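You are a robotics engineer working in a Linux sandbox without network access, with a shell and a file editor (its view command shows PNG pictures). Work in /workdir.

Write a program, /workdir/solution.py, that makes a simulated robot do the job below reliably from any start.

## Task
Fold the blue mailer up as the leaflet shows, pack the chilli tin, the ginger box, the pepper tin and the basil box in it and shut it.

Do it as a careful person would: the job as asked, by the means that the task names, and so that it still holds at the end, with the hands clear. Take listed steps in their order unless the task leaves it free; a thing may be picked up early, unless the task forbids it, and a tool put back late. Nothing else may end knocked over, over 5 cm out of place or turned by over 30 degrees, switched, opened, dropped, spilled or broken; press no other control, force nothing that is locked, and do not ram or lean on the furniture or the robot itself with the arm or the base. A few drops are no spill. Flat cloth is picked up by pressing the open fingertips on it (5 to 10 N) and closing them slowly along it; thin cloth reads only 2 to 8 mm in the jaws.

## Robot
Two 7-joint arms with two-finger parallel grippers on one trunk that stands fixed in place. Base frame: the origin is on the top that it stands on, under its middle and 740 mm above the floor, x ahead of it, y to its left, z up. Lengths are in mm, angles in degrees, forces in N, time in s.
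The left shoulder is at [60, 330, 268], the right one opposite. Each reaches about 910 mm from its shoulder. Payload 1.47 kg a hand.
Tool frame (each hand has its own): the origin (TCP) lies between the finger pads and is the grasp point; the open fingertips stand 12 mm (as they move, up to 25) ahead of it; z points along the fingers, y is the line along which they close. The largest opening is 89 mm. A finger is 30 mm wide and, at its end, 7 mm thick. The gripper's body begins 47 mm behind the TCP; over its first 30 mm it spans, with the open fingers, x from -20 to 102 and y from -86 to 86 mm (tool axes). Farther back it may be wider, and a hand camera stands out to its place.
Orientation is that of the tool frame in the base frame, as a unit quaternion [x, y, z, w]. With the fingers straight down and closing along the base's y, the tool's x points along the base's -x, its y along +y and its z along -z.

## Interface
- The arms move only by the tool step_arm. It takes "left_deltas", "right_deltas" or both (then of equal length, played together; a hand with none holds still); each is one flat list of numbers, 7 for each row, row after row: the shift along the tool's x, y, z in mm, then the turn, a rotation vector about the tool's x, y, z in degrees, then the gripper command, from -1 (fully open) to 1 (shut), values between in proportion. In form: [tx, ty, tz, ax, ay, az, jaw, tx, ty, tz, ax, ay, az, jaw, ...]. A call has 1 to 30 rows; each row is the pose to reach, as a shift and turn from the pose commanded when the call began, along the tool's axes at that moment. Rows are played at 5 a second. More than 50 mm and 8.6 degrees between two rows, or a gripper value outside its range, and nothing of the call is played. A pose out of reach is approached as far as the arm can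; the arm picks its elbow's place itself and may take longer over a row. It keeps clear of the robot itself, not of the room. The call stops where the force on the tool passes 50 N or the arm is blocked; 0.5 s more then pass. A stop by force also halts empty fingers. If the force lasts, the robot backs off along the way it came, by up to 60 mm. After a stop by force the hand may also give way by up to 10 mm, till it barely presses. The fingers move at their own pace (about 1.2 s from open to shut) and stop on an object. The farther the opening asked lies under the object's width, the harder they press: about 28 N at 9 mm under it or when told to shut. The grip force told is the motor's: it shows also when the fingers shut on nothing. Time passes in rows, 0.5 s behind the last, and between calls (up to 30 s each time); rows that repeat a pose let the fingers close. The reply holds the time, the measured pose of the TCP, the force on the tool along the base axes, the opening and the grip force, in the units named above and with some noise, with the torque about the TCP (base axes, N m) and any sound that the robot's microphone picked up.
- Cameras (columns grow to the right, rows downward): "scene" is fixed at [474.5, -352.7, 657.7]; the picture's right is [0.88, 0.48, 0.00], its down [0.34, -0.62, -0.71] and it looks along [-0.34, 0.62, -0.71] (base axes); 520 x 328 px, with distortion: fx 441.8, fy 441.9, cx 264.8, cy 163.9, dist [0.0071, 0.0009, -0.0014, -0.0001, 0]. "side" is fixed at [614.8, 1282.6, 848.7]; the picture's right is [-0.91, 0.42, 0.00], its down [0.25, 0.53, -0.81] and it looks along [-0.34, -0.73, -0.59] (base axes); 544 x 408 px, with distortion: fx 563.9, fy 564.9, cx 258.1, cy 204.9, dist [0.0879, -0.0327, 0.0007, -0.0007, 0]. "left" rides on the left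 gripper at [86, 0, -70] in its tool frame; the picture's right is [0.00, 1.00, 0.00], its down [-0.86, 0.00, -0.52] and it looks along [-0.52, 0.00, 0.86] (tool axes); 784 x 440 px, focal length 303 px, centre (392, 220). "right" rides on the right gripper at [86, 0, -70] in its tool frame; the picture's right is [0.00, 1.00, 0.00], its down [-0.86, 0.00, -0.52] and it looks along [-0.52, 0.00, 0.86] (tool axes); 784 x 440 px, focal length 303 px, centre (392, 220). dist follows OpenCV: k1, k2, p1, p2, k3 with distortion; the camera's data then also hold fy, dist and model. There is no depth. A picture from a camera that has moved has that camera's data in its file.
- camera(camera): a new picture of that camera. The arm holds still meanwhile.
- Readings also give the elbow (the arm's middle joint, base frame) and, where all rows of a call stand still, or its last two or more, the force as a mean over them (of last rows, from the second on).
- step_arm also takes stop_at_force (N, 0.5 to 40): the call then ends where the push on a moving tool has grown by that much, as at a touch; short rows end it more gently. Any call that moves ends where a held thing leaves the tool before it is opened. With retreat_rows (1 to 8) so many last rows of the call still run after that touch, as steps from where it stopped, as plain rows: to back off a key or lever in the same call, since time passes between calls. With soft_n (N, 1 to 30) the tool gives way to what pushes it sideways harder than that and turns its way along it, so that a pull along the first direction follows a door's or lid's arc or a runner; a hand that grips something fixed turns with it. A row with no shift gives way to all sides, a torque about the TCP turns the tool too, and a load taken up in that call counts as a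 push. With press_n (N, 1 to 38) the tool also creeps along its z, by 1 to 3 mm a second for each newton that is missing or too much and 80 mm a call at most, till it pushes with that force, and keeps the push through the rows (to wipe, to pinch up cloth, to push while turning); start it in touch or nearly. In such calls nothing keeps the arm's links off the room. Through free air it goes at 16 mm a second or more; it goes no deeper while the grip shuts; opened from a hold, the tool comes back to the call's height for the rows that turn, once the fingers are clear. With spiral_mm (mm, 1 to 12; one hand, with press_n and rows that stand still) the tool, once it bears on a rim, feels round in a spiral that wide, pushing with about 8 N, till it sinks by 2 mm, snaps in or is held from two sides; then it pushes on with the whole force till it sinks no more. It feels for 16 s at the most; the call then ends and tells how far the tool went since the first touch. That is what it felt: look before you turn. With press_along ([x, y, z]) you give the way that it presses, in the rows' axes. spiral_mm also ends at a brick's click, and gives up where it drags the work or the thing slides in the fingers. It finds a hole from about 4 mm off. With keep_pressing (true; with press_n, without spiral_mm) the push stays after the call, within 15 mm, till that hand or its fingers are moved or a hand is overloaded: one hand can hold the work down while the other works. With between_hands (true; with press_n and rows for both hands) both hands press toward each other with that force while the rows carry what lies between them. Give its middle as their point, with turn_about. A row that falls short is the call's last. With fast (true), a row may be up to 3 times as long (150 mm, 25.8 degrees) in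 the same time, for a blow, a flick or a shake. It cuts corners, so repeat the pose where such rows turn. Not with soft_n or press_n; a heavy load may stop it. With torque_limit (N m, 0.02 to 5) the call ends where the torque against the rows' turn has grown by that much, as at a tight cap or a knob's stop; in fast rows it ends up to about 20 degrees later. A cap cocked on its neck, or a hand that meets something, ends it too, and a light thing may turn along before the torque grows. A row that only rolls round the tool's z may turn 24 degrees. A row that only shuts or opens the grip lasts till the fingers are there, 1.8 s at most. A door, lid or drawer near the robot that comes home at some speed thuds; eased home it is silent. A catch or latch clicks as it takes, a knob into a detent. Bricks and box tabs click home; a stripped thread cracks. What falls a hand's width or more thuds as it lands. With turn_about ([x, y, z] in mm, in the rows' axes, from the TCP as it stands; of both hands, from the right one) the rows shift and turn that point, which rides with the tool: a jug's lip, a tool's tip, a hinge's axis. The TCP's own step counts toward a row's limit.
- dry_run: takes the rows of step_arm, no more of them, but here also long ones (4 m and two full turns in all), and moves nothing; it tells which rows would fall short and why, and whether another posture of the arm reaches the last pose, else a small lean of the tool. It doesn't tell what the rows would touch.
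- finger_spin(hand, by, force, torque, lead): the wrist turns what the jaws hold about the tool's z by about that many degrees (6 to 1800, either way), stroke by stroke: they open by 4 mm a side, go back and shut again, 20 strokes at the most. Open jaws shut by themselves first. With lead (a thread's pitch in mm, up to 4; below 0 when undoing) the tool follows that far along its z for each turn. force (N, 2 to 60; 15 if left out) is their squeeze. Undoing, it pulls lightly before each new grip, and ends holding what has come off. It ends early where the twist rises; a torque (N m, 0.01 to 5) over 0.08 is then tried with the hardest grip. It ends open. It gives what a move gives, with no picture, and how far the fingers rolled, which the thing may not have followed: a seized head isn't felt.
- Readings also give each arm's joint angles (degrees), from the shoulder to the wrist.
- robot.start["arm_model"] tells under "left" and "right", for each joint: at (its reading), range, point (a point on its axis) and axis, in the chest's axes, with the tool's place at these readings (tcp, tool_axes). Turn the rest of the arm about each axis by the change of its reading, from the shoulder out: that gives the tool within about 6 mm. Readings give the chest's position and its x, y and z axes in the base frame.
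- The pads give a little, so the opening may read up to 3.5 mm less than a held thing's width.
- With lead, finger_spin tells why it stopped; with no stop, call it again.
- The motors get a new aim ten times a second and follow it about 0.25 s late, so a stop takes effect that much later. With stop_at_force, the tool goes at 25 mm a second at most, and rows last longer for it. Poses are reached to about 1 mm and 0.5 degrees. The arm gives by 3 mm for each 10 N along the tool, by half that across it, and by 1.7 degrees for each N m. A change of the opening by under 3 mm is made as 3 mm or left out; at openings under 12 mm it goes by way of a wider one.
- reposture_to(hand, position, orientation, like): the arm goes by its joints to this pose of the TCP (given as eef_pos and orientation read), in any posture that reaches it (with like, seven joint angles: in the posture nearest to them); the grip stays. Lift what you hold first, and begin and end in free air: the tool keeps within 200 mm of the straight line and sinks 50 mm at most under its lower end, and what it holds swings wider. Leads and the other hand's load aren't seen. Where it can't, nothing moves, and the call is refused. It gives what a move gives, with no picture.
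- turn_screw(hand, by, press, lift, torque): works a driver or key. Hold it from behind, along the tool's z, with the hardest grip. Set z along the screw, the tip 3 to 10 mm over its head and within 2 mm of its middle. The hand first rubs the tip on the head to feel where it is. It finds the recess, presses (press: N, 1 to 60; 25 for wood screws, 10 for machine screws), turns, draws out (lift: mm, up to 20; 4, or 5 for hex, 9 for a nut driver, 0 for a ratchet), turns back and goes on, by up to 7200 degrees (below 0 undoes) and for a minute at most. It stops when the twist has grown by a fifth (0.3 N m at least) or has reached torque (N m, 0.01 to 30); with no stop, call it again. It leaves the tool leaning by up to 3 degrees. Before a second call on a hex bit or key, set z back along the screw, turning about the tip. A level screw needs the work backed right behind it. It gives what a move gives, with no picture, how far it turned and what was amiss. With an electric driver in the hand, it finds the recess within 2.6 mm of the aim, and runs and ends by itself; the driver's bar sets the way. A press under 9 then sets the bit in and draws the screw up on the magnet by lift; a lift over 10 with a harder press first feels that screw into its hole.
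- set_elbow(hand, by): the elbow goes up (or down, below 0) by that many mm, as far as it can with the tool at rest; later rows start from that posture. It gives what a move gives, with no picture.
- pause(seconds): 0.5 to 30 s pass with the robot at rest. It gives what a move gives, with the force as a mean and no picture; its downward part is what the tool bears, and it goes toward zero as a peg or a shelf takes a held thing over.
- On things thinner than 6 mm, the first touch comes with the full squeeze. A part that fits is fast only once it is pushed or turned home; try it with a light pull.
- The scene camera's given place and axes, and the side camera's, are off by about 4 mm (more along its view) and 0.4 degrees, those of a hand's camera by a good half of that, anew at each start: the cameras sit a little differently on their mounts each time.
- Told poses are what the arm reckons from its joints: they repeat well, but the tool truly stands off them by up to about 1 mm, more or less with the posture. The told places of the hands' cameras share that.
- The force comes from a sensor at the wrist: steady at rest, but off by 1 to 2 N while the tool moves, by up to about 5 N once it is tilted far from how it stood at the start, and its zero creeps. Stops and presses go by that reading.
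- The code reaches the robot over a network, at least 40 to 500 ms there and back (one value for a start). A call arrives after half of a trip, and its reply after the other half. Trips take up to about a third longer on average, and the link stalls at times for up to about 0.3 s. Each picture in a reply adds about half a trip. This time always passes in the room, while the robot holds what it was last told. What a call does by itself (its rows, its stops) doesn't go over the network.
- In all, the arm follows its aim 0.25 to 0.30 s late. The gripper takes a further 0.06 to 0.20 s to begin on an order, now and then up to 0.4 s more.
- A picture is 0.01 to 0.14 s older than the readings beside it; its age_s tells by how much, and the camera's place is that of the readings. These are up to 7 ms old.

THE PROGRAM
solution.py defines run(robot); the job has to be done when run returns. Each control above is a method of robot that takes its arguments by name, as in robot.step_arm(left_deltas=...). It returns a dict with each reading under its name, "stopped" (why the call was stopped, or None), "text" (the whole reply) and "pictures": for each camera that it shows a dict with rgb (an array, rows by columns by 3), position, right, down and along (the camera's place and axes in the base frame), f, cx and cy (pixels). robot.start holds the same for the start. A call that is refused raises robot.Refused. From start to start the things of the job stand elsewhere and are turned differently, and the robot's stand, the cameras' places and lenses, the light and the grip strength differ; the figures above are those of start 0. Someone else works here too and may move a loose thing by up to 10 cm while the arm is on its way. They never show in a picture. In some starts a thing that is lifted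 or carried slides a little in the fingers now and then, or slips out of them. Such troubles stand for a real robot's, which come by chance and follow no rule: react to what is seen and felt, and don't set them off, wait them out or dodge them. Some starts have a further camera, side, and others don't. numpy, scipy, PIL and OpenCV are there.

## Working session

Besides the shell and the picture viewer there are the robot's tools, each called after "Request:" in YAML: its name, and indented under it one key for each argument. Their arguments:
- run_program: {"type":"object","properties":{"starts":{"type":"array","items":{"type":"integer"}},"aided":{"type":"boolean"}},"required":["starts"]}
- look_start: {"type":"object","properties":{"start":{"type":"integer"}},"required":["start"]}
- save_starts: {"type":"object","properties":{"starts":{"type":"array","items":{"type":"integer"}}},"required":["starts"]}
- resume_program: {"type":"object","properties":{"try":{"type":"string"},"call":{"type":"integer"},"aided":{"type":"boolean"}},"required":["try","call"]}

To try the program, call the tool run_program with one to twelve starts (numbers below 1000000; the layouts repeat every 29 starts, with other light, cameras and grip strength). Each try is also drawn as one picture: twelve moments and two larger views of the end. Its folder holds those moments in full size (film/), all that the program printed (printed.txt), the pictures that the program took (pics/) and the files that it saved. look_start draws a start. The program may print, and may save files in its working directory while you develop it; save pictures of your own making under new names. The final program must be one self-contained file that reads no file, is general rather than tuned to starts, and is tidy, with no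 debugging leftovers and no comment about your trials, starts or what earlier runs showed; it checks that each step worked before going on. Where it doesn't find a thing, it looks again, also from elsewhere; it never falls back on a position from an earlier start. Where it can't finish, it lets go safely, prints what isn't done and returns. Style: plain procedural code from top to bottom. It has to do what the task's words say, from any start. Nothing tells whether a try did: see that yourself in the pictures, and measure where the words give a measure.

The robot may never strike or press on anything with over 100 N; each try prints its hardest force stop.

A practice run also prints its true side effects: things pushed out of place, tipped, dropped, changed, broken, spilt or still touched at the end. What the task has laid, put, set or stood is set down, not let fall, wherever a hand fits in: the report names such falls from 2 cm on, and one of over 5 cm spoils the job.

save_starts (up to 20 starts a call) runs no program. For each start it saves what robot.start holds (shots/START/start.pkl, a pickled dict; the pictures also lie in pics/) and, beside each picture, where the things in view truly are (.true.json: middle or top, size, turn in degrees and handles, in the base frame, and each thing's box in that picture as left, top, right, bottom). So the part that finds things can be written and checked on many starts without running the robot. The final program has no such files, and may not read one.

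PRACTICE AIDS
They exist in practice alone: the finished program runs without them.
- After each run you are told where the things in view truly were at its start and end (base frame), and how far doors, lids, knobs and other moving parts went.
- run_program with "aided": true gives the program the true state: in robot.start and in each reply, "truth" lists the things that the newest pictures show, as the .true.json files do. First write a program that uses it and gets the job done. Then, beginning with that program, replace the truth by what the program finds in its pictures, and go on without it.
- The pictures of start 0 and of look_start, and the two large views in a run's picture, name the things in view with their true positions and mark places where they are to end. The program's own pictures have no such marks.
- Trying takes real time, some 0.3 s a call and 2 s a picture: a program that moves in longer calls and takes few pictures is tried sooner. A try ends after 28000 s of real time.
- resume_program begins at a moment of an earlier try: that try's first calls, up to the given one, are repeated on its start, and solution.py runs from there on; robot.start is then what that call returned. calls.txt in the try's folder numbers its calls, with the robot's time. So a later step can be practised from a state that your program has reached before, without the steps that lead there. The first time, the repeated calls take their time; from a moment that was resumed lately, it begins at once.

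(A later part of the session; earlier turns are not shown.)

```bash
cd /workdir && cat dev/ops.py
```

```text
# ---------------------------------------------------------------- travelling

DETOURS = (80, 125, 170, 230, 295, 345), (0, 90, -90, -170, -350), (0, 20, -20, 45, -45), (0, 0, 90, -90, -200), (0, 0, 45, -45, 90, -90)


def mailer_balls(places=None):
    points = points_at(S['place'][None] if places is None else places, mailer_points(S['angles'])).reshape(-1, 3)
    return np.float32(np.c_[points, np.full(len(points), 8.0)])


def arm_balls(hand, poses):
    return arm_room(hand, *stacked(poses))[0].reshape(-1, 4)


def path_rooms(hand, poses):
    """For each of some poses, the room that a hand's arm has: in itself, beside the other arm, beside the mailer and over it."""
    balls, room, _ = arm_room(hand, *stacked(poses))
    if S['hold'][hand] == 'spice':
        balls[:, :2, 3] += 15
        room = np.minimum(room, np.maximum(mapped('table', balls[:, 0]) / 8 - 5, -5))
    other, mailer = arm_balls(OTHER[hand], [S['aim'][OTHER[hand]]]), mailer_balls()
    return np.stack([room + 20, gap(balls, other), gap(balls[:, 2:-6], mailer) + 10, gap(balls[:, :2], mailer) + 8], 1)


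def way_by(hand, ends, detours, tight):
    """A way from over one pose to over another: its spare room, its stops and its toll.

    Each end has a detour: the height to rise to, and the change of radius, bearing, height and roll from there.
    """
    above, over = (at_height(pose, max(detour[0], pose[0][2])) for pose, detour in zip(ends, detours))
    away = [np.clip(polar(hand, pose) + np.insert(detour[1:], 3, [0, 0]), [245, -180, -190, -9, -9, -175], [800, 180, 120, 9, 9, 175])
            for pose, detour in zip((above, over), detours) if detour[1:].any()]
    stops = [above] + [from_polar(hand, q, over[2]) for q in away] + [over]
    poses = [shifted(p, 0, max(above[2], over[2])) for first, last in zip(stops, stops[1:]) for p in arc(hand, first, last, 30)]
    apart = np.array([[distance(at_height(pose, 0), at_height(other, 0)) for other in ends] for pose in poses])
    rooms = (path_rooms(hand, poses) - np.minimum((tight + apart[..., None] / 8).min(1), 20)).min(1)
    return rooms.min(), stops, np.sum(1 + np.exp(-rooms / 5))


def route(hand, start, end, trials=0):
    """The lowest clear way round the shoulder from over one pose to over another: its spare room and its stops.

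    If no plain way is clear, the best one is varied in some trials.
    """
    tight, best = path_rooms(hand, [start, end]) + [-3, -3, -3, 99], None
    plain = [(height, out, aside, 0, 0) for height in DETOURS[0] for out in DETOURS[1] for aside in DETOURS[2]]
    for detour in sorted(plain, key=lambda d: d[0] + abs(d[1]) + 4 * abs(d[2]) + 100 * any(d[1:])):
        way = way_by(hand, (start, end), np.array([detour] * 2), tight)
        if best is None or way[0] > min(best[0] + 3, -3):
            best, detours = way, np.array([detour] * 2)
        if best[0] >= -3:
            break
    dice = np.random.default_rng(0)
    for _ in range(trials if best[0] < -6 else 0):
        varied = np.where(dice.random((2, 5)) < 0.25, np.transpose([dice.choice(values, 2) for values in DETOURS]), detours)
        way = way_by(hand, (start, end), varied, tight)
        if way[2] < best[2]:
            best, detours = way, varied
    return best[:2]


def swing(hand, pose):
    """Go to a raised pose by the joints, which brings the elbow straight up again. Tells whether it went."""
    try:
        S['reply'] = S['robot'].reposture_to(hand=hand, position=pose[0].tolist(), like=posture(hand, *pose[:2])[2].tolist(),
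                                             orientation=Rotation.from_matrix(pose[1]).as_quat().tolist())
    except S['robot'].Refused as refusal:
        print('   refused', hand, refusal, polar(hand, pose), S['reply'][hand + '_joint angles'])  # DEV
        return False
    S['aim'][hand] = (measured(hand) if S['reply']['stopped'] else pose)[:2] + S['aim'][hand][2:]
    require(not (S['reply']['stopped'] and S['hold'][hand]), S['reply']['stopped'])
    return not S['reply']['stopped']


def lag(hand):
    return distance(measured(hand), S['aim'][hand])


def check_arrival(hand, slack):
    """Where an arm has not followed its aim, the next attempt is to be made with more room."""
    if lag(hand) > slack or abs(S['reply'][hand + '_joint angles'][2]) > 75:
        S['ample'] += 8
        raise Failed('the %s arm fell short' % hand)


def hurry(hand, poses):
    stopped = move(hand, poses) if S['hold'][hand] else move(hand, poses, 140, 25, fast=True)
    require(not stopped, stopped)


def go(hand, pose, again=True):
    """Take a hand over everything to a pose of the base frame."""
    resync(hand)
    start = S['aim'][hand]
    if distance(start, pose) < 22:
        hurry(hand, [pose])
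        return
    room, stops = route(hand, start, pose, 600)
    if room < -3 or len(stops) > 2: print('   route', hand, round(room), *[p[0] for p in stops])  # DEV
    require(room > -40, 'the %s arm has no clear way' % hand)
    up = between(start, stops[0], 90, 8) + stops[:1] if stops[0][0][2] > start[0][2] + 1 else []
    change = abs(polar(hand, pose) - polar(hand, start))
    if abs(S['reply'][hand + '_joint angles'][2]) + change[1] / 2 + change[5] / 4 > 30:
        hurry(hand, up[:-1])
        up = []
        while len(stops) > 1 and swing(hand, stops[1]):
            stops = stops[1:]
    across = [p for first, last in zip(stops, stops[1:]) for p in arc(hand, first, last, 80)]
    hurry(hand, up + across + across[-1:] + between(stops[-1], pose, 60, 8))
    if lag(hand) > 12 and again and abs(S['reply'][hand + '_joint angles'][2]) < 15:
        go(hand, pose, False)
    elif lag(hand) > 12:
        # From now on the spot that the wrist could not get to counts as slightly too tight.
        S['stand'][hand] = np.vstack([S['stand'][hand], np.r_[posture(hand, *pose[:2])[1], -55]])
    check_arrival(hand, 12)


def watch(hand, avoid):
    """Take a free hand to a spot on its own side that is clear of some balls and from which its camera sees the mailer.

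    Tells whether it had a clear way to one.
    """
    middle, start, shoulder = to_world(S['place'], [0, 30, 0]), S['aim'][hand], S['shoulder'][hand]
    poses = []
    for radius in (230, 300, 380, 470):
        for bearing in range(-84, 85, 12):
            facing = wrap(heading(shoulder + turn(UP, bearing) @ [radius, 0, 0] - middle) - bearing)
            past_fingers = np.clip(wrap(facing + np.array([-50, 50])), -150, 150)
            roll = past_fingers[abs(past_fingers - polar(hand, start)[5]).argmin()]
            poses += [from_polar(hand, [radius, bearing, z - shoulder[2], 0, 0, roll], start[2]) for z in (220, 345)]
    balls, room, roll = arm_room(hand, *stacked(poses))
    things = np.vstack([avoid, mailer_balls(), arm_balls(OTHER[hand], [shifted(S['aim'][OTHER[hand]], z * UP) for z in (0, 100, 200)])])
    room, spots = np.minimum(room + 30, [gap(arm, things) for arm in balls]), stacked(poses)[0]
    cost = (20 * np.maximum(55 - room, 0) + 0.6 * np.linalg.norm(spots - start[0], axis=1)
            + 3 * np.maximum(110 - spots[:, 1] * np.sign(shoulder[1]), 0)
            + np.maximum(np.linalg.norm(spots - middle, axis=1), 330) + 0.5 * abs(roll - S['reply'][hand + '_joint angles'][6]))
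    for k, trials in zip(np.argsort(cost)[[0, 1, 2, 3, 5, 8, 12, 17, 0, 2, 8]], [0] * 8 + [600] * 3):
        if route(hand, start, poses[k], trials)[0] >= (-15 if trials else -6):
            go(hand, poses[k])
            return True
    return False


def make_way(hand, avoid):
    """Clear a free hand from some balls; where the other hand hems it in, that one draws back first."""
    if S['hold'][hand] or S['waiting'] == hand or gap(arm_balls(hand, [S['aim'][hand]]), avoid) > 30 or watch(hand, avoid):
        return
    print('   hemmed', hand)  # DEV
    require(not S['hold'][OTHER[hand]], 'the %s arm is hemmed in' % hand)
    home = from_polar(hand, [330, 0, 0, 0, 0, 0], 0.0)
    watch(OTHER[hand], arm_balls(hand, arc(hand, at_height(S['aim'][hand], home[0][2]), home, 60)))
    watch(hand, avoid)


def travel(hand, pose):
    """Go to a pose of the base frame; the other hand makes way unless it holds something."""
    start = S['aim'][hand]
    room, stops = route(hand, start, pose)
    if room < -3 or len(stops) > 2 or path_rooms(hand, [pose])[0, 1] < 15:
        height = max(170, start[0][2], pose[0][2])
        make_way(OTHER[hand], arm_balls(hand, arc(hand, at_height(start, height), at_height(pose, height), 60) + [pose]))
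    if S['waiting'] == hand:
        S['waiting'] = None
    go(hand, pose)


def rise(hand, height):
    resync(hand)
    if S['aim'][hand][0][2] < height - 1:
        hurry(hand, between(S['aim'][hand], at_height(S['aim'][hand], height), 90, 8))


def set_jaw(hand, jaw):
    """Open or shut empty fingers and wait for them."""
    for _ in range(3):
        if abs(measured(hand)[2] - jaw) > 3:
            move(hand, [shifted(S['aim'][hand], 0, jaw)])
    S['aim'][hand] = shifted(S['aim'][hand], 0, jaw)


def dwell(seconds):
    """Let a crease set."""
    S['reply'] = S['robot'].pause(seconds=seconds)


# ---------------------------------------------------------------- looking at the mailer

def support(views, place, angles):
    """How well some pictures bear out a state of the mailer: edges found count for it, edges missing and wood in place of card against it."""
    shown, matched = agreement(views, place, angles)
    wood = sum(np.sum(blueness(view, to_world(place, mailer_points(angles))[None]) < -0.5) for view in views)
    return matched - 3 * (shown - matched + wood) if matched > 0.45 * shown else -9999


def measure(views, place, expected):
    """Fit the mailer near a place. The panels in expected are tried at other angles too. Returns place, angles and whether they are sure."""
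    angles, before = dict(S['angles'], **expected), {name: S['angles'][name] for name in expected}
    slack = {name: 12 if name in expected else 3 for name in PANELS if name in expected or abs(angles[name]) > 5 or name in ('lid', 'flap')}
    others = [{name: angle} for name in expected for angle in range(0, 97, 3) if angle < max(expected[name], before[name]) + 20 or len(expected) > 5]
    place, angles, spread = fit(views, place, {name: angles[name] * (name in slack) for name in PANELS}, slack)
    for _ in range(min(len(expected), 4)):
        states = [angles] + [dict(angles, **before)] * (len(expected) > 1 and before != expected)
        trials = [angles] + [dict(state, **other) for state in states for other in others]
        best = max(trials, key=lambda trial: support(views, place, trial) + (30 + 2 * len(expected)) * (trial is angles))
        if best is angles:
            break
        place, angles, spread = fit(views, place, best, slack)
    shown, matched = agreement(views, place, angles)
    sure = spread < 2 and matched > max(60, 0.55 * shown)
    DBG['q'] = ['s%.1f %d/%d' % (spread, matched, shown)]  # DEV
    return place, angles, sure


def measure_at_rest(views, place, expected):
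    """Measure the mailer as it lies on its floor or, if it has tipped, on its half-raised back wall."""
    back, S['angles']['floor'] = S['angles']['back'], 0.0
    level = measure(views, place, expected)
    if 12 < back < 45 and not any(S['hold'].values()):
        tipped_back = measure(views, level[0], dict(expected, floor=back))
        if tipped_back[1]['floor'] > 8 and support(views, *tipped_back[:2]) > support(views, *level[:2]) + 100:
            return tipped_back
    return level


def see(expected={}):
    """Measure the mailer's place and folds, from other viewpoints too if need be. expected holds the angles that have just changed."""
    for attempt in range(4):
        views = pictures(S['mounts'])
        place, angles, sure = measure_at_rest(views, S['place'], expected)
        place, angles, sure = audit(views, expected, place, angles, sure)  # DEV
        if not sure:
            place, angles, sure = measure_at_rest(views, search(views, S['place'], (130, 130, 45)), expected)
        if sure:
            S['place'], S['angles'] = place, angles
            return views
        free = [hand for hand in HANDS if not S['hold'][hand]]
        for hand in free[attempt % 2:][:1] or free:
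            watch(hand, np.r_[S['aim'][hand][0], 20][None])
    raise Failed('the mailer cannot be made out')


# ---------------------------------------------------------------- hands at the mailer

def aimed(hand):
    """The commanded pose of a hand in the mailer's frame."""
    tcp, axes, jaw = S['aim'][hand]
    return to_mailer(S['place'], tcp), turn(UP, -S['place'][2]) @ axes, jaw


def reach(hand, pose):
    """Bring a hand down to a pose of the mailer's frame; if the mailer lies loose, make sure that it is still there."""
    target = placed(S['place'], pose)
    travel(hand, target)
    if not S['hold'][OTHER[hand]]:
        see()
        require(distance(placed(S['place'], pose), target) < 20, 'the mailer has moved')
        travel(hand, placed(S['place'], pose))
    if not S['hold'][hand]:
        set_jaw(hand, pose[2])
    resync(hand)


def follow(hand, poses, mm=8, degrees=4, **options):
    """Move through poses of the mailer's frame. Only a touch that was asked for may stop that."""
    slack = 10 + lag(hand) + np.linalg.norm(force(hand)) + 30 * ('press_n' in options)
    stopped = move(hand, [placed(S['place'], pose) for pose in poses], mm, degrees, **options)
    require(not stopped or 'as was asked' in stopped, stopped)
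    check_arrival(hand, slack + np.linalg.norm(force(hand)))
    return stopped


def let_go(*hands):
    for hand in hands:
        hold, S['hold'][hand], grip = S['hold'][hand], None, aimed(hand)
        if hold == 'press':
            follow(hand, [shifted(grip, (16 + 0.6 * force(hand)[2]) * UP)], 12)
        elif hold == 'front':
            follow(hand, [spread(grip, jaw) for jaw in (16, 30, 45, 60, 72, 72)], 15)
            set_jaw(hand, 72)
            rise(hand, 125)
            S['angles']['front'] = S['front at rest']
            if not S['hold'][OTHER[hand]]:
                S['place'] = S['place'] + turn(UP, S['place'][2])[:, 1] * (89 - S['front at rest']) / 3
        elif hold == 'flap':
            set_jaw(hand, 42)
            follow(hand, [shifted(grip, -65 * grip[1][:, 2], 42)], 45)


def go_ahead(hand, pose, hold):
    """Where the other hand, at its hold, would bar a hand's way to a pose, send the hand ahead to wait over that."""
    other, over = OTHER[hand], placed(S['place'], shifted(pose, 20 * UP))
    aim, S['aim'][other] = S['aim'][other], placed(S['place'], hold)
    room, S['aim'][other] = route(hand, S['aim'][hand], over)[0], aim
    if room < -10:
        print('   ahead', hand, round(room))  # DEV
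        let_go(*HANDS)
        travel(hand, over)
        S['waiting'] = hand


def lean_on(hand, push, jaw=None):
    """Shift a hand's aim so that it presses with about a given force, a vector in the mailer's frame."""
    move(hand, [shifted(S['aim'][hand], 0.38 * (force(hand) + turn(UP, S['place'][2]) @ push), jaw)] * 2, 3, 4)


def bear_down(hand, newtons):
    """Press straight down, and keep pressing while the other hand works."""
    follow(hand, [aimed(hand)] * 5, press_n=newtons, press_along=(-aimed(hand)[1][2]).tolist(), keep_pressing=True)
    S['hold'][hand] = 'press'


def press_down(hand, pose, newtons):
    """Pin the card to the table with the fingertips."""
    reach(hand, shifted(pose, 25 * UP))
    follow(hand, [shifted(pose, z * UP) for z in np.r_[14, steps(4, -newtons / 3, 3)]], 12)
    for _ in range(2):
        lean_on(hand, -newtons * UP)
    bear_down(hand, newtons)
    S['angles']['floor'] = 0.0
    require(force(hand)[2] > newtons / 2 and distance(measured(hand), placed(S['place'], pose)) < 12, 'the card is not pinned down')


def holding(hand, hold, grip):
    return S['hold'][hand] == hold and distance(aimed(hand), grip) < 16


def squeeze(hand, hold):
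    """Wait till the fingers have shut on a wall."""
    for _ in range(4):
        opening = measured(hand)[2]
        move(hand, [S['aim'][hand]] * 2)
        if measured(hand)[2] > opening - 1:
            break
    S['hold'][hand] = hold
    require(1.2 < measured(hand)[2] < 12, 'the fingers have no hold on the ' + hold)


def pinch_front(hand, grip):
    """Take the front wall, unless the hand has it there already; the outer finger sets it upright."""
    if not holding(hand, 'front', grip):
        let_go(*HANDS)
        wide = 28 + 62.5 * cos(S['angles']['front'] - 6)
        rim, level_rim = (on_panel(dict(S['angles'], floor=floor), 'front', 0, -124) for floor in (S['angles']['floor'], 0))
        astride_rim = shifted(spread(grip, wide), rim - level_rim)
        reach(hand, shifted(astride_rim, 50 * UP))
        S['front at rest'] = S['angles']['front']
        require(not follow(hand, [astride_rim, spread(grip, wide)], 15, stop_at_force=8), 'the fingers met the top of the front wall')
        follow(hand, [spread(grip, jaw) for jaw in steps(wide, 0, 14)], 15)
        squeeze(hand, 'front')
        follow(hand, [shifted(grip, -1.5 * UP)])
        S['angles']['front'] = 88
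        see()


def pinch_flap(hand, grip):
    """Take the upright flap where it stands, unless the hand has it there already."""
    if not holding(hand, 'flap', grip):
        let_go(hand)
        over = shifted(grip, [0, on_panel(S['angles'], 'flap', 0, 280)[1] - grip[0][1], 0], 50)
        reach(hand, shifted(over, 62 * UP))
        require(not follow(hand, [over], 20, stop_at_force=6), 'the fingers met the top of the flap')
        follow(hand, [grip] * 3)
        squeeze(hand, 'flap')
        see()


def touch_table(hand, pose):
    """Set the shut fingertips lightly on the table."""
    reach(hand, shifted(pose, 20 * UP))
    follow(hand, [shifted(pose, z * UP) for z in np.r_[14, 8, 4, steps(2, -7, 1.5)]], stop_at_force=3)


def lift_edge(hand, edge, way, newtons, last):
    """Get a flat panel off the table: push on its cut edge, carry it up by friction and let the crease set a little."""
    touch_table(hand, shifted(edge, 6 * way))
    start = shifted(aimed(hand), -3 * way)
    inward = (-edge[1].T @ way).tolist()
    follow(hand, [start] * 6, press_n=newtons / 2, press_along=inward, keep_pressing=True)
    if S['hold'][OTHER[hand]] == 'press':
        lean_on(OTHER[hand], 0.7 * newtons * way - force(OTHER[hand]) * UP)
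        bear_down(OTHER[hand], 23)
    follow(hand, [start] * 4 + [shifted(start, 62.5 * (way * (cos(a) - 1) + UP * sin(a))) for a in steps(0, last, last / 18)],
           press_n=newtons, press_along=inward)
    dwell(1.5)
    follow(hand, [shifted(aimed(hand), (62.5 * (1 - cos(last)) + 0.7 * newtons + 8) * way)], 12)
    resync(hand)
    follow(hand, [at_height(shifted(edge, 8 * way), aimed(hand)[0][2]), shifted(edge, 8 * way)], 12)


def fold_over(hand, stroke, seconds):
    """Lead a panel round its crease, let that set and go back the same way."""
    reach(hand, stroke[0])
    follow(hand, stroke, 12, 8)
    dwell(seconds)
    follow(hand, stroke[:0:-2] + stroke[:1], 30, 8)


# ---------------------------------------------------------------- moving the mailer

def push(hand, grip, places):
    """Slide the flat blank through some places by a finger at its edge."""
    out = unit(BLANK_MIDDLE - to_mailer(places[0], to_world(places[1], BLANK_MIDDLE)))
    make_way(OTHER[hand], arm_balls(hand, [placed(place, grip) for place in places]))
    touch_table(hand, shifted(grip, 6 * out))
    grip = at_height(grip, measured(hand)[0][2] + 0.2)
    stopped = move(hand, [placed(place, grip) for place in places], 8, 4)
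    S['place'] = places[-1]
    follow(hand, [shifted(aimed(hand), 6 * out), shifted(aimed(hand), 6 * out + 20 * UP)])
    rise(hand, 170)
    require(not stopped, stopped)
    see()


def carry(hand, grip, places):
    """Slide the mailer through some places by its front wall."""
    if not holding(hand, 'front', grip):
        let_go(*HANDS)
    make_way(OTHER[hand], np.vstack([arm_balls(hand, [placed(place, grip) for place in places]), mailer_balls(places)[::5]]))
    pinch_front(hand, grip)
    poses = [placed(place, at_height(aimed(hand), grip[0][2])) for place in places[1:]]
    stopped = move(hand, poses + [poses[-1], shifted(poses[-1], -1.5 * UP)], 25, 6)
    S['place'] = places[-1]
    require(not stopped, stopped)
    see()


def prepare(*tasks, workers=HANDS):
    """Bring the mailer to where the first task, and if possible the others, can be done. Returns its worker, hold and strokes' numbers."""
    flat = S['angles']['front'] < 30
    for _ in range(8):
        room, worker, hold, choice = best_way(S['place'], tasks[0], workers)
        legs = room < S['ample'] and S['angles']['back'] + S['angles']['lid'] < 102 and (plan_pushes(tasks[0]) if flat else plan_carry(tasks, workers))
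        if not legs:
            break
        for hand, grip, places in legs:
            miss = S['place'] - places[0]
            if np.linalg.norm([miss[0], miss[1], 3 * wrap(miss[2])]) < 15:
                (push if flat else carry)(hand, grip, places + miss)
    print('   plan', round(room), worker, hold and (hold[0], round(heading(hold[1][:, 0]))), choice)  # DEV
    require(room > -12 and not legs, 'the arms have no room at the mailer')
    return worker, hold, choice
```

Request:
run_program:
  starts: [2,7,19,22,23,25,15,17,28,11]
  aided: true

```text
start 2: the program crashed; ended at 0 s after 0 calls; force stops 0; side effects: none; picture: runs/070_start2/film.png
truly, at the start (base frame, mm): blue mailer middle [296.0, 37.0, 2.0], turned 117.0 degrees; chilli tin middle [126.0, 580.0, 15.0], turned -92.0 degrees; blue mailer inside top [292.0, 35.0, 3.0], turned 117.0 degrees; ginger box middle [206.0, 577.0, 15.0], turned -92.0 degrees; pepper tin middle [286.0, 575.0, 15.0], turned -92.0 degrees; basil box middle [366.0, 572.0, 15.0], turned -92.0 degrees; blue checked towel middle [-26.0, 793.0, 16.0], its own corners [[108.0, 782.0, 1.0], [63.0, 856.0, 5.0], [-166.0, 781.0, 3.0], [-64.0, 656.0, 1.0]], 30% lying open; blue mailer left front ear middle [435.0, -35.0, 2.0], turned to -0.0 degrees (shut 90.0, open 0.0); blue mailer front wall middle [378.0, 79.0, 2.0], turned to 0.0 degrees (shut 90.0, open 0.0); blue mailer left outer wall middle [357.0, -84.0, 2.0], turned to 0.0 degrees (shut 90.0, open 0.0); green napkin middle [253.0, 786.0, 18.0], its own corners [[283.0, 770.0, 1.0], [293.0, 891.0, 10.0], [157.0, 781.0, 51.0], [183.0, 709.0, 1.0]], 30% lying open; blue mailer left wall top middle [373.0, -115.0, 2.0], turned to 0.0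 degrees (shut 90.0, open 0.0); blue mailer left inner wall middle [388.0, -145.0, 2.0], turned to 0.0 degrees (shut 90.0, open 0.0); blue mailer right front ear middle [320.0, 192.0, 2.0], turned to -0.0 degrees (shut 90.0, open 0.0); white parts tray middle [246.0, 576.0, 6.0], turned -92.0 degrees; blue mailer left back ear middle [272.0, -118.0, 2.0], turned to 0.0 degrees (shut 90.0, open 0.0)
truly, at the end (base frame, mm): blue mailer middle [296.0, 37.0, 2.0], turned 117.0 degrees; chilli tin middle [126.0, 580.0, 15.0], turned -92.0 degrees; blue mailer inside top [292.0, 35.0, 3.0], turned 117.0 degrees; ginger box middle [206.0, 577.0, 15.0], turned -92.0 degrees; pepper tin middle [286.0, 575.0, 15.0], turned -92.0 degrees; basil box middle [366.0, 572.0, 15.0], turned -92.0 degrees; blue checked towel middle [-26.0, 793.0, 16.0], its own corners [[108.0, 782.0, 1.0], [63.0, 856.0, 5.0], [-166.0, 781.0, 3.0], [-64.0, 656.0, 1.0]], 30% lying open; blue mailer left front ear middle [435.0, -35.0, 2.0], turned to -0.0 degrees (shut 90.0, open 0.0); blue mailer front wall middle [378.0, 79.0, 2.0], turned to 0.0 degrees (shut 90.0, open 0.0); blue mailer left outer wall middle [357.0, -84.0, 2.0], turned to 0.0 degrees (shut 90.0, open 0.0); green napkin middle [253.0, 786.0, 18.0], its own corners [[283.0, 770.0, 1.0], [293.0, 891.0, 10.0], [157.0, 781.0, 51.0], [183.0, 709.0, 1.0]], 30% lying open; blue mailer left wall top middle [373.0, -115.0, 2.0], turned to 0.0 degrees (shut 90.0, open 0.0); blue mailer left inner wall middle [388.0, -145.0, 2.0], turned to 0.0 degrees (shut 90.0, open 0.0); blue mailer right front ear middle [320.0, 192.0, 2.0], turned to -0.0 degrees (shut 90.0, open 0.0); white parts tray middle [246.0, 576.0, 6.0], turned -92.0 degrees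; blue mailer left back ear middle [272.0, -118.0, 2.0], turned to 0.0 degrees (shut 90.0, open 0.0)
truly, parts that move: blue mailer left front ear turns from 90 (shut) to 0 (open) degrees: -0 at the start, -0 to -0 on the way, -0 at the end; blue mailer front wall turns from 90 (shut) to 0 (open) degrees: 0 at the start, 0 to 0 on the way, 0 at the end; blue mailer left outer wall turns from 90 (shut) to 0 (open) degrees: 0 at the start, 0 to 0 on the way, 0 at the end; blue mailer left wall top turns from 90 (shut) to 0 (open) degrees: 0 at the start, 0 to 0 on the way, 0 at the end; blue mailer left inner wall turns from 90 (shut) to 0 (open) degrees: 0 at the start, 0 to 0 on the way, 0 at the end; blue mailer right front ear turns from 90 (shut) to 0 (open) degrees: -0 at the start, -0 to -0 on the way, -0 at the end; blue mailer left back ear turns from 90 (shut) to 0 (open) degrees: 0 at the start, 0 to 0 on the way, 0 at the end
Traceback (most recent call last):
KeyError: 'run'

start 7: the program crashed; ended at 0 s after 0 calls; force stops 0; side effects: none; picture: runs/070_start7/film.png
truly, at the start (base frame, mm): blue mailer middle [311.0, 229.0, 2.0], turned 95.0 degrees; chilli tin middle [60.0, 570.0, 15.0], turned -91.0 degrees; blue mailer inside top [307.0, 229.0, 3.0], turned 95.0 degrees; ginger box middle [140.0, 569.0, 15.0], turned -91.0 degrees; pepper tin middle [220.0, 568.0, 15.0], turned -91.0 degrees; basil box middle [300.0, 568.0, 15.0], turned -91.0 degrees; blue checked towel middle [-26.0, 893.0, 16.0], its own corners [[108.0, 882.0, 1.0], [63.0, 956.0, 5.0], [-166.0, 881.0, 3.0], [-64.0, 756.0, 1.0]], 30% lying open; blue mailer left front ear middle [414.0, 110.0, 2.0], turned to -0.0 degrees (shut 90.0, open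 0.0); white parts tray middle [180.0, 569.0, 6.0], turned -91.0 degrees; blue mailer left wall top middle [326.0, 60.0, 2.0], turned to 0.0 degrees (shut 90.0, open 0.0); blue mailer left inner wall middle [329.0, 26.0, 2.0], turned to 0.0 degrees (shut 90.0, open 0.0); blue mailer left outer wall middle [323.0, 95.0, 2.0], turned to 0.0 degrees (shut 90.0, open 0.0); green napkin middle [253.0, 886.0, 18.0], its own corners [[283.0, 870.0, 1.0], [293.0, 991.0, 10.0], [157.0, 881.0, 51.0], [183.0, 809.0, 1.0]], 30% lying open; blue mailer left back ear middle [231.0, 94.0, 2.0], turned to 0.0 degrees (shut 90.0, open 0.0); blue mailer front wall middle [404.0, 237.0, 2.0], turned to 0.0 degrees (shut 90.0, open 0.0); blue mailer back wall middle [219.0, 221.0, 2.0], turned to -0.0 degrees (shut 90.0, open 0.0)
truly, at the end (base frame, mm): blue mailer middle [311.0, 229.0, 2.0], turned 95.0 degrees; chilli tin middle [60.0, 570.0, 15.0], turned -91.0 degrees; blue mailer inside top [307.0, 229.0, 3.0], turned 95.0 degrees; ginger box middle [140.0, 569.0, 15.0], turned -91.0 degrees; pepper tin middle [220.0, 568.0, 15.0], turned -91.0 degrees; basil box middle [300.0, 568.0, 15.0], turned -91.0 degrees; blue checked towel middle [-26.0, 893.0, 16.0], its own corners [[108.0, 882.0, 1.0], [63.0, 956.0, 5.0], [-166.0, 881.0, 3.0], [-64.0, 756.0, 1.0]], 30% lying open; blue mailer left front ear middle [414.0, 110.0, 2.0], turned to -0.0 degrees (shut 90.0, open 0.0); white parts tray middle [180.0, 569.0, 6.0], turned -91.0 degrees; blue mailer left wall top middle [326.0, 60.0, 2.0], turned to 0.0 degrees (shut 90.0, open 0.0); blue mailer left inner wall middle [329.0, 26.0, 2.0], turned to 0.0 degrees (shut 90.0, open 0.0); blue mailer left outer wall middle [323.0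, 95.0, 2.0], turned to 0.0 degrees (shut 90.0, open 0.0); green napkin middle [253.0, 886.0, 18.0], its own corners [[283.0, 870.0, 1.0], [293.0, 991.0, 10.0], [157.0, 881.0, 51.0], [183.0, 809.0, 1.0]], 30% lying open; blue mailer left back ear middle [231.0, 94.0, 2.0], turned to 0.0 degrees (shut 90.0, open 0.0); blue mailer front wall middle [404.0, 237.0, 2.0], turned to 0.0 degrees (shut 90.0, open 0.0); blue mailer back wall middle [219.0, 221.0, 2.0], turned to -0.0 degrees (shut 90.0, open 0.0)
truly, parts that move: blue mailer left front ear turns from 90 (shut) to 0 (open) degrees: -0 at the start, -0 to -0 on the way, -0 at the end; blue mailer left wall top turns from 90 (shut) to 0 (open) degrees: 0 at the start, 0 to 0 on the way, 0 at the end; blue mailer left inner wall turns from 90 (shut) to 0 (open) degrees: 0 at the start, 0 to 0 on the way, 0 at the end; blue mailer left outer wall turns from 90 (shut) to 0 (open) degrees: 0 at the start, 0 to 0 on the way, 0 at the end; blue mailer left back ear turns from 90 (shut) to 0 (open) degrees: 0 at the start, 0 to 0 on the way, 0 at the end; blue mailer front wall turns from 90 (shut) to 0 (open) degrees: 0 at the start, 0 to 0 on the way, 0 at the end; blue mailer back wall turns from 90 (shut) to 0 (open) degrees: -0 at the start, -0 to -0 on the way, -0 at the end
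Traceback (most recent call last):
KeyError: 'run'

start 19: the program crashed; ended at 0 s after 0 calls; force stops 0; side effects: none; picture: runs/070_start19/film.png
truly, at the start (base frame, mm): blue mailer middle [230.0, 187.0, 2.0], turned 74.0 degrees; chilli tin middle [41.0, 538.0, 15.0], turned -74.0 degrees; blue mailer inside top [227.0, 188.0, 3.0], turned 74.0 degrees; ginger box middle [118.0, 561.0, 15.0], turned -74.0 degrees; pepper tin middle [195.0, 583.0, 15.0], turned -74.0 degrees; basil box middle [272.0, 605.0, 15.0], turned -74.0 degrees; blue mailer left front ear middle [283.0, 39.0, 2.0], turned to -0.0 degrees (shut 90.0, open 0.0); blue mailer front wall middle [320.0, 161.0, 2.0], turned to 0.0 degrees (shut 90.0, open 0.0); green napkin middle [203.0, 836.0, 18.0], its own corners [[233.0, 820.0, 1.0], [243.0, 941.0, 10.0], [107.0, 831.0, 51.0], [133.0, 759.0, 1.0]], 30% lying open; blue checked towel middle [-76.0, 843.0, 16.0], its own corners [[58.0, 832.0, 1.0], [13.0, 906.0, 5.0], [-216.0, 831.0, 3.0], [-114.0, 706.0, 1.0]], 30% lying open; white parts tray middle [157.0, 572.0, 6.0], turned -74.0 degrees; blue mailer left outer wall middle [193.0, 57.0, 2.0], turned to 0.0 degrees (shut 90.0, open 0.0); blue mailer left wall top middle [183.0, 24.0, 2.0], turned to 0.0 degrees (shut 90.0, open 0.0); blue mailer left inner wall middle [174.0, -9.0, 2.0], turned to 0.0 degrees (shut 90.0, open 0.0); blue mailer right front ear middle [354.0, 284.0, 2.0], turned to -0.0 degrees (shut 90.0, open 0.0); blue mailer left back ear middle [107.0, 90.0, 2.0], turned to 0.0 degrees (shut 90.0, open 0.0)
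truly, at the end (base frame, mm): blue mailer middle [230.0, 187.0, 2.0], turned 74.0 degrees; chilli tin middle [41.0, 538.0, 15.0], turned -74.0 degrees; blue mailer inside top [227.0, 188.0, 3.0], turned 74.0 degrees; ginger box middle [118.0, 561.0, 15.0], turned -74.0 degrees; pepper tin middle [195.0, 583.0, 15.0], turned -74.0 degrees; basil box middle [272.0, 605.0, 15.0], turned -74.0 degrees; blue mailer left front ear middle [283.0, 39.0, 2.0], turned to -0.0 degrees (shut 90.0, open 0.0); blue mailer front wall middle [320.0, 161.0, 2.0], turned to 0.0 degrees (shut 90.0, open 0.0); green napkin middle [203.0, 836.0, 18.0], its own corners [[233.0, 820.0, 1.0], [243.0, 941.0, 10.0], [107.0, 831.0, 51.0], [133.0, 759.0, 1.0]], 30% lying open; blue checked towel middle [-76.0, 843.0, 16.0], its own corners [[58.0, 832.0, 1.0], [13.0, 906.0, 5.0], [-216.0, 831.0, 3.0], [-114.0, 706.0, 1.0]], 30% lying open; white parts tray middle [157.0, 572.0, 6.0], turned -74.0 degrees; blue mailer left outer wall middle [193.0, 57.0, 2.0], turned to 0.0 degrees (shut 90.0, open 0.0); blue mailer left wall top middle [183.0, 24.0, 2.0], turned to 0.0 degrees (shut 90.0, open 0.0); blue mailer left inner wall middle [174.0, -9.0, 2.0], turned to 0.0 degrees (shut 90.0, open 0.0); blue mailer right front ear middle [354.0, 284.0, 2.0], turned to -0.0 degrees (shut 90.0, open 0.0); blue mailer left back ear middle [107.0, 90.0, 2.0], turned to 0.0 degrees (shut 90.0, open 0.0)
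truly, parts that move: blue mailer left front ear turns from 90 (shut) to 0 (open) degrees: -0 at the start, -0 to -0 on the way, -0 at the end; blue mailer front wall turns from 90 (shut) to 0 (open) degrees: 0 at the start, 0 to 0 on the way, 0 at the end; blue mailer left outer wall turns from 90 (shut) to 0 (open) degrees: 0 at the start, 0 to 0 on the way, 0 at the end; blue mailer left wall top turns from 90 (shut) to 0 (open) degrees: 0 at the start, 0 to 0 on the way, 0 at the end; blue mailer left inner wall turns from 90 (shut) to 0 (open) degrees: 0 at the start, 0 to 0 on the way, 0 at the end; blue mailer right front ear turns from 90 (shut) to 0 (open) degrees: -0 at the start, -0 to -0 on the way, -0 at the end; blue mailer left back ear turns from 90 (shut) to 0 (open) degrees: 0 at the start, 0 to 0 on the way, 0 at the end
Traceback (most recent call last):
KeyError: 'run'

start 22: the program crashed; ended at 0 s after 0 calls; force stops 0; side effects: none; picture: runs/070_start22/film.png
truly, at the start (base frame, mm): blue mailer middle [249.0, 153.0, 2.0], turned 123.0 degrees; chilli tin middle [43.0, 598.0, 15.0], turned -107.0 degrees; blue mailer inside top [246.0, 151.0, 3.0], turned 123.0 degrees; ginger box middle [120.0, 574.0, 15.0], turned -107.0 degrees; pepper tin middle [196.0, 550.0, 15.0], turned -107.0 degrees; basil box middle [272.0, 526.0, 15.0], turned -107.0 degrees; blue mailer left front ear middle [396.0, 97.0, 2.0], turned to -0.0 degrees (shut 90.0, open 0.0); blue mailer left inner wall middle [361.0, -18.0, 2.0], turned to 0.0 degrees (shut 90.0, open 0.0); blue mailer left wall top middle [342.0, 11.0, 2.0], turned to 0.0 degrees (shut 90.0, open 0.0); blue mailer left outer wall middle [323.0, 40.0, 2.0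], turned to 0.0 degrees (shut 90.0, open 0.0); green napkin middle [203.0, 836.0, 18.0], its own corners [[233.0, 820.0, 1.0], [243.0, 941.0, 10.0], [107.0, 831.0, 51.0], [133.0, 759.0, 1.0]], 30% lying open; blue checked towel middle [-76.0, 843.0, 16.0], its own corners [[58.0, 832.0, 1.0], [13.0, 906.0, 5.0], [-216.0, 831.0, 3.0], [-114.0, 706.0, 1.0]], 30% lying open; blue mailer front wall middle [327.0, 204.0, 2.0], turned to 0.0 degrees (shut 90.0, open 0.0); blue mailer left back ear middle [242.0, -4.0, 2.0], turned to 0.0 degrees (shut 90.0, open 0.0); white parts tray middle [158.0, 562.0, 6.0], turned -107.0 degrees; blue mailer back wall middle [171.0, 102.0, 2.0], turned to -0.0 degrees (shut 90.0, open 0.0)
truly, at the end (base frame, mm): blue mailer middle [249.0, 153.0, 2.0], turned 123.0 degrees; chilli tin middle [43.0, 598.0, 15.0], turned -107.0 degrees; blue mailer inside top [246.0, 151.0, 3.0], turned 123.0 degrees; ginger box middle [120.0, 574.0, 15.0], turned -107.0 degrees; pepper tin middle [196.0, 550.0, 15.0], turned -107.0 degrees; basil box middle [272.0, 526.0, 15.0], turned -107.0 degrees; blue mailer left front ear middle [396.0, 97.0, 2.0], turned to -0.0 degrees (shut 90.0, open 0.0); blue mailer left inner wall middle [361.0, -18.0, 2.0], turned to 0.0 degrees (shut 90.0, open 0.0); blue mailer left wall top middle [342.0, 11.0, 2.0], turned to 0.0 degrees (shut 90.0, open 0.0); blue mailer left outer wall middle [323.0, 40.0, 2.0], turned to 0.0 degrees (shut 90.0, open 0.0); green napkin middle [203.0, 836.0, 18.0], its own corners [[233.0, 820.0, 1.0], [243.0, 941.0, 10.0], [107.0, 831.0, 51.0], [133.0, 759.0, 1.0]], 30% lying open; blue checked towel middle [-76.0, 843.0, 16.0], its own corners [[58.0, 832.0, 1.0], [13.0, 906.0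, 5.0], [-216.0, 831.0, 3.0], [-114.0, 706.0, 1.0]], 30% lying open; blue mailer front wall middle [327.0, 204.0, 2.0], turned to 0.0 degrees (shut 90.0, open 0.0); blue mailer left back ear middle [242.0, -4.0, 2.0], turned to 0.0 degrees (shut 90.0, open 0.0); white parts tray middle [158.0, 562.0, 6.0], turned -107.0 degrees; blue mailer back wall middle [171.0, 102.0, 2.0], turned to -0.0 degrees (shut 90.0, open 0.0)
truly, parts that move: blue mailer left front ear turns from 90 (shut) to 0 (open) degrees: -0 at the start, -0 to -0 on the way, -0 at the end; blue mailer left inner wall turns from 90 (shut) to 0 (open) degrees: 0 at the start, 0 to 0 on the way, 0 at the end; blue mailer left wall top turns from 90 (shut) to 0 (open) degrees: 0 at the start, 0 to 0 on the way, 0 at the end; blue mailer left outer wall turns from 90 (shut) to 0 (open) degrees: 0 at the start, 0 to 0 on the way, 0 at the end; blue mailer front wall turns from 90 (shut) to 0 (open) degrees: 0 at the start, 0 to 0 on the way, 0 at the end; blue mailer left back ear turns from 90 (shut) to 0 (open) degrees: 0 at the start, 0 to 0 on the way, 0 at the end; blue mailer back wall turns from 90 (shut) to 0 (open) degrees: -0 at the start, -0 to -0 on the way, -0 at the end
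Traceback (most recent call last):
KeyError: 'run'

start 23: the program crashed; ended at 0 s after 0 calls; force stops 0; side effects: none; picture: runs/070_start23/film.png
truly, at the start (base frame, mm): blue mailer middle [251.0, 170.0, 2.0], turned 78.0 degrees; chilli tin middle [343.0, 545.0, 15.0], turned 77.0 degrees; blue mailer inside top [247.0, 170.0, 3.0], turned 78.0 degrees; ginger box middle [265.0, 564.0, 15.0], turned 77.0 degrees; pepper tin middle [187.0, 582.0, 15.0], turned 77.0 degrees; basil box middle [109.0, 601.0, 15.0], turned 77.0 degrees; green napkin middle [203.0, 836.0, 18.0], its own corners [[233.0, 820.0, 1.0], [243.0, 941.0, 10.0], [107.0, 831.0, 51.0], [133.0, 759.0, 1.0]], 30% lying open; blue mailer left front ear middle [313.0, 26.0, 2.0], turned to -0.0 degrees (shut 90.0, open 0.0); blue checked towel middle [-77.0, 843.0, 16.0], its own corners [[58.0, 832.0, 1.0], [13.0, 906.0, 5.0], [-216.0, 831.0, 3.0], [-114.0, 706.0, 1.0]], 30% lying open; blue mailer front wall middle [341.0, 150.0, 2.0], turned to 0.0 degrees (shut 90.0, open 0.0); white parts tray middle [226.0, 573.0, 6.0], turned 77.0 degrees; blue mailer left outer wall middle [222.0, 38.0, 2.0], turned to 0.0 degrees (shut 90.0, open 0.0); blue mailer left wall top middle [214.0, 4.0, 2.0], turned to 0.0 degrees (shut 90.0, open 0.0); blue mailer right front ear middle [367.0, 275.0, 2.0], turned to -0.0 degrees (shut 90.0, open 0.0); blue mailer left inner wall middle [207.0, -30.0, 2.0], turned to 0.0 degrees (shut 90.0, open 0.0); blue mailer right outer wall middle [279.0, 302.0, 2.0], turned to 0.0 degrees (shut 90.0, open 0.0)
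truly, at the end (base frame, mm): blue mailer middle [251.0, 170.0, 2.0], turned 78.0 degrees; chilli tin middle [343.0, 545.0, 15.0], turned 77.0 degrees; blue mailer inside top [247.0, 170.0, 3.0], turned 78.0 degrees; ginger box middle [265.0, 564.0, 15.0], turned 77.0 degrees; pepper tin middle [187.0, 582.0, 15.0], turned 77.0 degrees; basil box middle [109.0, 601.0, 15.0], turned 77.0 degrees; green napkin middle [203.0, 836.0, 18.0], its own corners [[233.0, 820.0, 1.0], [243.0, 941.0, 10.0], [107.0, 831.0, 51.0], [133.0, 759.0, 1.0]], 30% lying open; blue mailer left front ear middle [313.0, 26.0, 2.0], turned to -0.0 degrees (shut 90.0, open 0.0); blue checked towel middle [-77.0, 843.0, 16.0], its own corners [[58.0, 832.0, 1.0], [13.0, 906.0, 5.0], [-216.0, 831.0, 3.0], [-114.0, 706.0, 1.0]], 30% lying open; blue mailer front wall middle [341.0, 150.0, 2.0], turned to 0.0 degrees (shut 90.0, open 0.0); white parts tray middle [226.0, 573.0, 6.0], turned 77.0 degrees; blue mailer left outer wall middle [222.0, 38.0, 2.0], turned to 0.0 degrees (shut 90.0, open 0.0); blue mailer left wall top middle [214.0, 4.0, 2.0], turned to 0.0 degrees (shut 90.0, open 0.0); blue mailer right front ear middle [367.0, 275.0, 2.0], turned to -0.0 degrees (shut 90.0, open 0.0); blue mailer left inner wall middle [207.0, -30.0, 2.0], turned to 0.0 degrees (shut 90.0, open 0.0); blue mailer right outer wall middle [279.0, 302.0, 2.0], turned to 0.0 degrees (shut 90.0, open 0.0)
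truly, parts that move: blue mailer left front ear turns from 90 (shut) to 0 (open) degrees: -0 at the start, -0 to -0 on the way, -0 at the end; blue mailer front wall turns from 90 (shut) to 0 (open) degrees: 0 at the start, 0 to 0 on the way, 0 at the end; blue mailer left outer wall turns from 90 (shut) to 0 (open) degrees: 0 at the start, 0 to 0 on the way, 0 at the end; blue mailer left wall top turns from 90 (shut) to 0 (open) degrees: 0 at the start, 0 to 0 on the way, 0 at the end; blue mailer right front ear turns from 90 (shut) to 0 (open) degrees: -0 at the start, -0 to -0 on the way, -0 at the end; blue mailer left inner wall turns from 90 (shut) to 0 (open) degrees: 0 at the start, 0 to 0 on the way, 0 at the end; blue mailer right outer wall turns from 90 (shut) to 0 (open) degrees: 0 at the start, 0 to 0 on the way, 0 at the end
Traceback (most recent call last):
KeyError: 'run'

start 25: the program crashed; ended at 0 s after 0 calls; force stops 0; side effects: none; picture: runs/070_start25/film.png
truly, at the start (base frame, mm): blue mailer middle [159.0, 117.0, 2.0], turned 64.0 degrees; chilli tin middle [278.0, 532.0, 15.0], turned 84.0 degrees; blue mailer inside top [155.0, 119.0, 3.0], turned 64.0 degrees; ginger box middle [198.0, 540.0, 15.0], turned 84.0 degrees; pepper tin middle [119.0, 548.0, 15.0], turned 84.0 degrees; basil box middle [39.0, 557.0, 15.0], turned 84.0 degrees; green napkin middle [153.0, 786.0, 18.0], its own corners [[183.0, 770.0, 1.0], [193.0, 891.0, 10.0], [57.0, 781.0, 51.0], [83.0, 709.0, 1.0]], 30% lying open; blue mailer right front ear middle [297.0, 192.0, 2.0], turned to -0.0 degrees (shut 90.0, open 0.0); blue mailer front wall middle [243.0, 77.0, 2.0], turned to 0.0 degrees (shut 90.0, open 0.0);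 blue checked towel middle [-126.0, 793.0, 16.0], its own corners [[8.0, 782.0, 1.0], [-37.0, 856.0, 5.0], [-266.0, 781.0, 3.0], [-164.0, 656.0, 1.0]], 30% lying open; white parts tray middle [158.0, 544.0, 6.0], turned 84.0 degrees; blue mailer right outer wall middle [217.0, 239.0, 2.0], turned to 0.0 degrees (shut 90.0, open 0.0); blue mailer right wall top middle [232.0, 270.0, 2.0], turned to 0.0 degrees (shut 90.0, open 0.0); blue mailer left front ear middle [187.0, -37.0, 2.0], turned to -0.0 degrees (shut 90.0, open 0.0); blue mailer right inner wall middle [247.0, 301.0, 2.0], turned to 0.0 degrees (shut 90.0, open 0.0)
truly, at the end (base frame, mm): blue mailer middle [159.0, 117.0, 2.0], turned 64.0 degrees; chilli tin middle [278.0, 532.0, 15.0], turned 84.0 degrees; blue mailer inside top [155.0, 119.0, 3.0], turned 64.0 degrees; ginger box middle [198.0, 540.0, 15.0], turned 84.0 degrees; pepper tin middle [119.0, 548.0, 15.0], turned 84.0 degrees; basil box middle [39.0, 557.0, 15.0], turned 84.0 degrees; green napkin middle [153.0, 786.0, 18.0], its own corners [[183.0, 770.0, 1.0], [193.0, 891.0, 10.0], [57.0, 781.0, 51.0], [83.0, 709.0, 1.0]], 30% lying open; blue mailer right front ear middle [297.0, 192.0, 2.0], turned to -0.0 degrees (shut 90.0, open 0.0); blue mailer front wall middle [243.0, 77.0, 2.0], turned to 0.0 degrees (shut 90.0, open 0.0); blue checked towel middle [-126.0, 793.0, 16.0], its own corners [[8.0, 782.0, 1.0], [-37.0, 856.0, 5.0], [-266.0, 781.0, 3.0], [-164.0, 656.0, 1.0]], 30% lying open; white parts tray middle [158.0, 544.0, 6.0], turned 84.0 degrees; blue mailer right outer wall middle [217.0, 239.0, 2.0], turned to 0.0 degrees (shut 90.0, open 0.0); blue mailer right wall top middle [232.0, 270.0, 2.0], turned to 0.0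 degrees (shut 90.0, open 0.0); blue mailer left front ear middle [187.0, -37.0, 2.0], turned to -0.0 degrees (shut 90.0, open 0.0); blue mailer right inner wall middle [247.0, 301.0, 2.0], turned to 0.0 degrees (shut 90.0, open 0.0)
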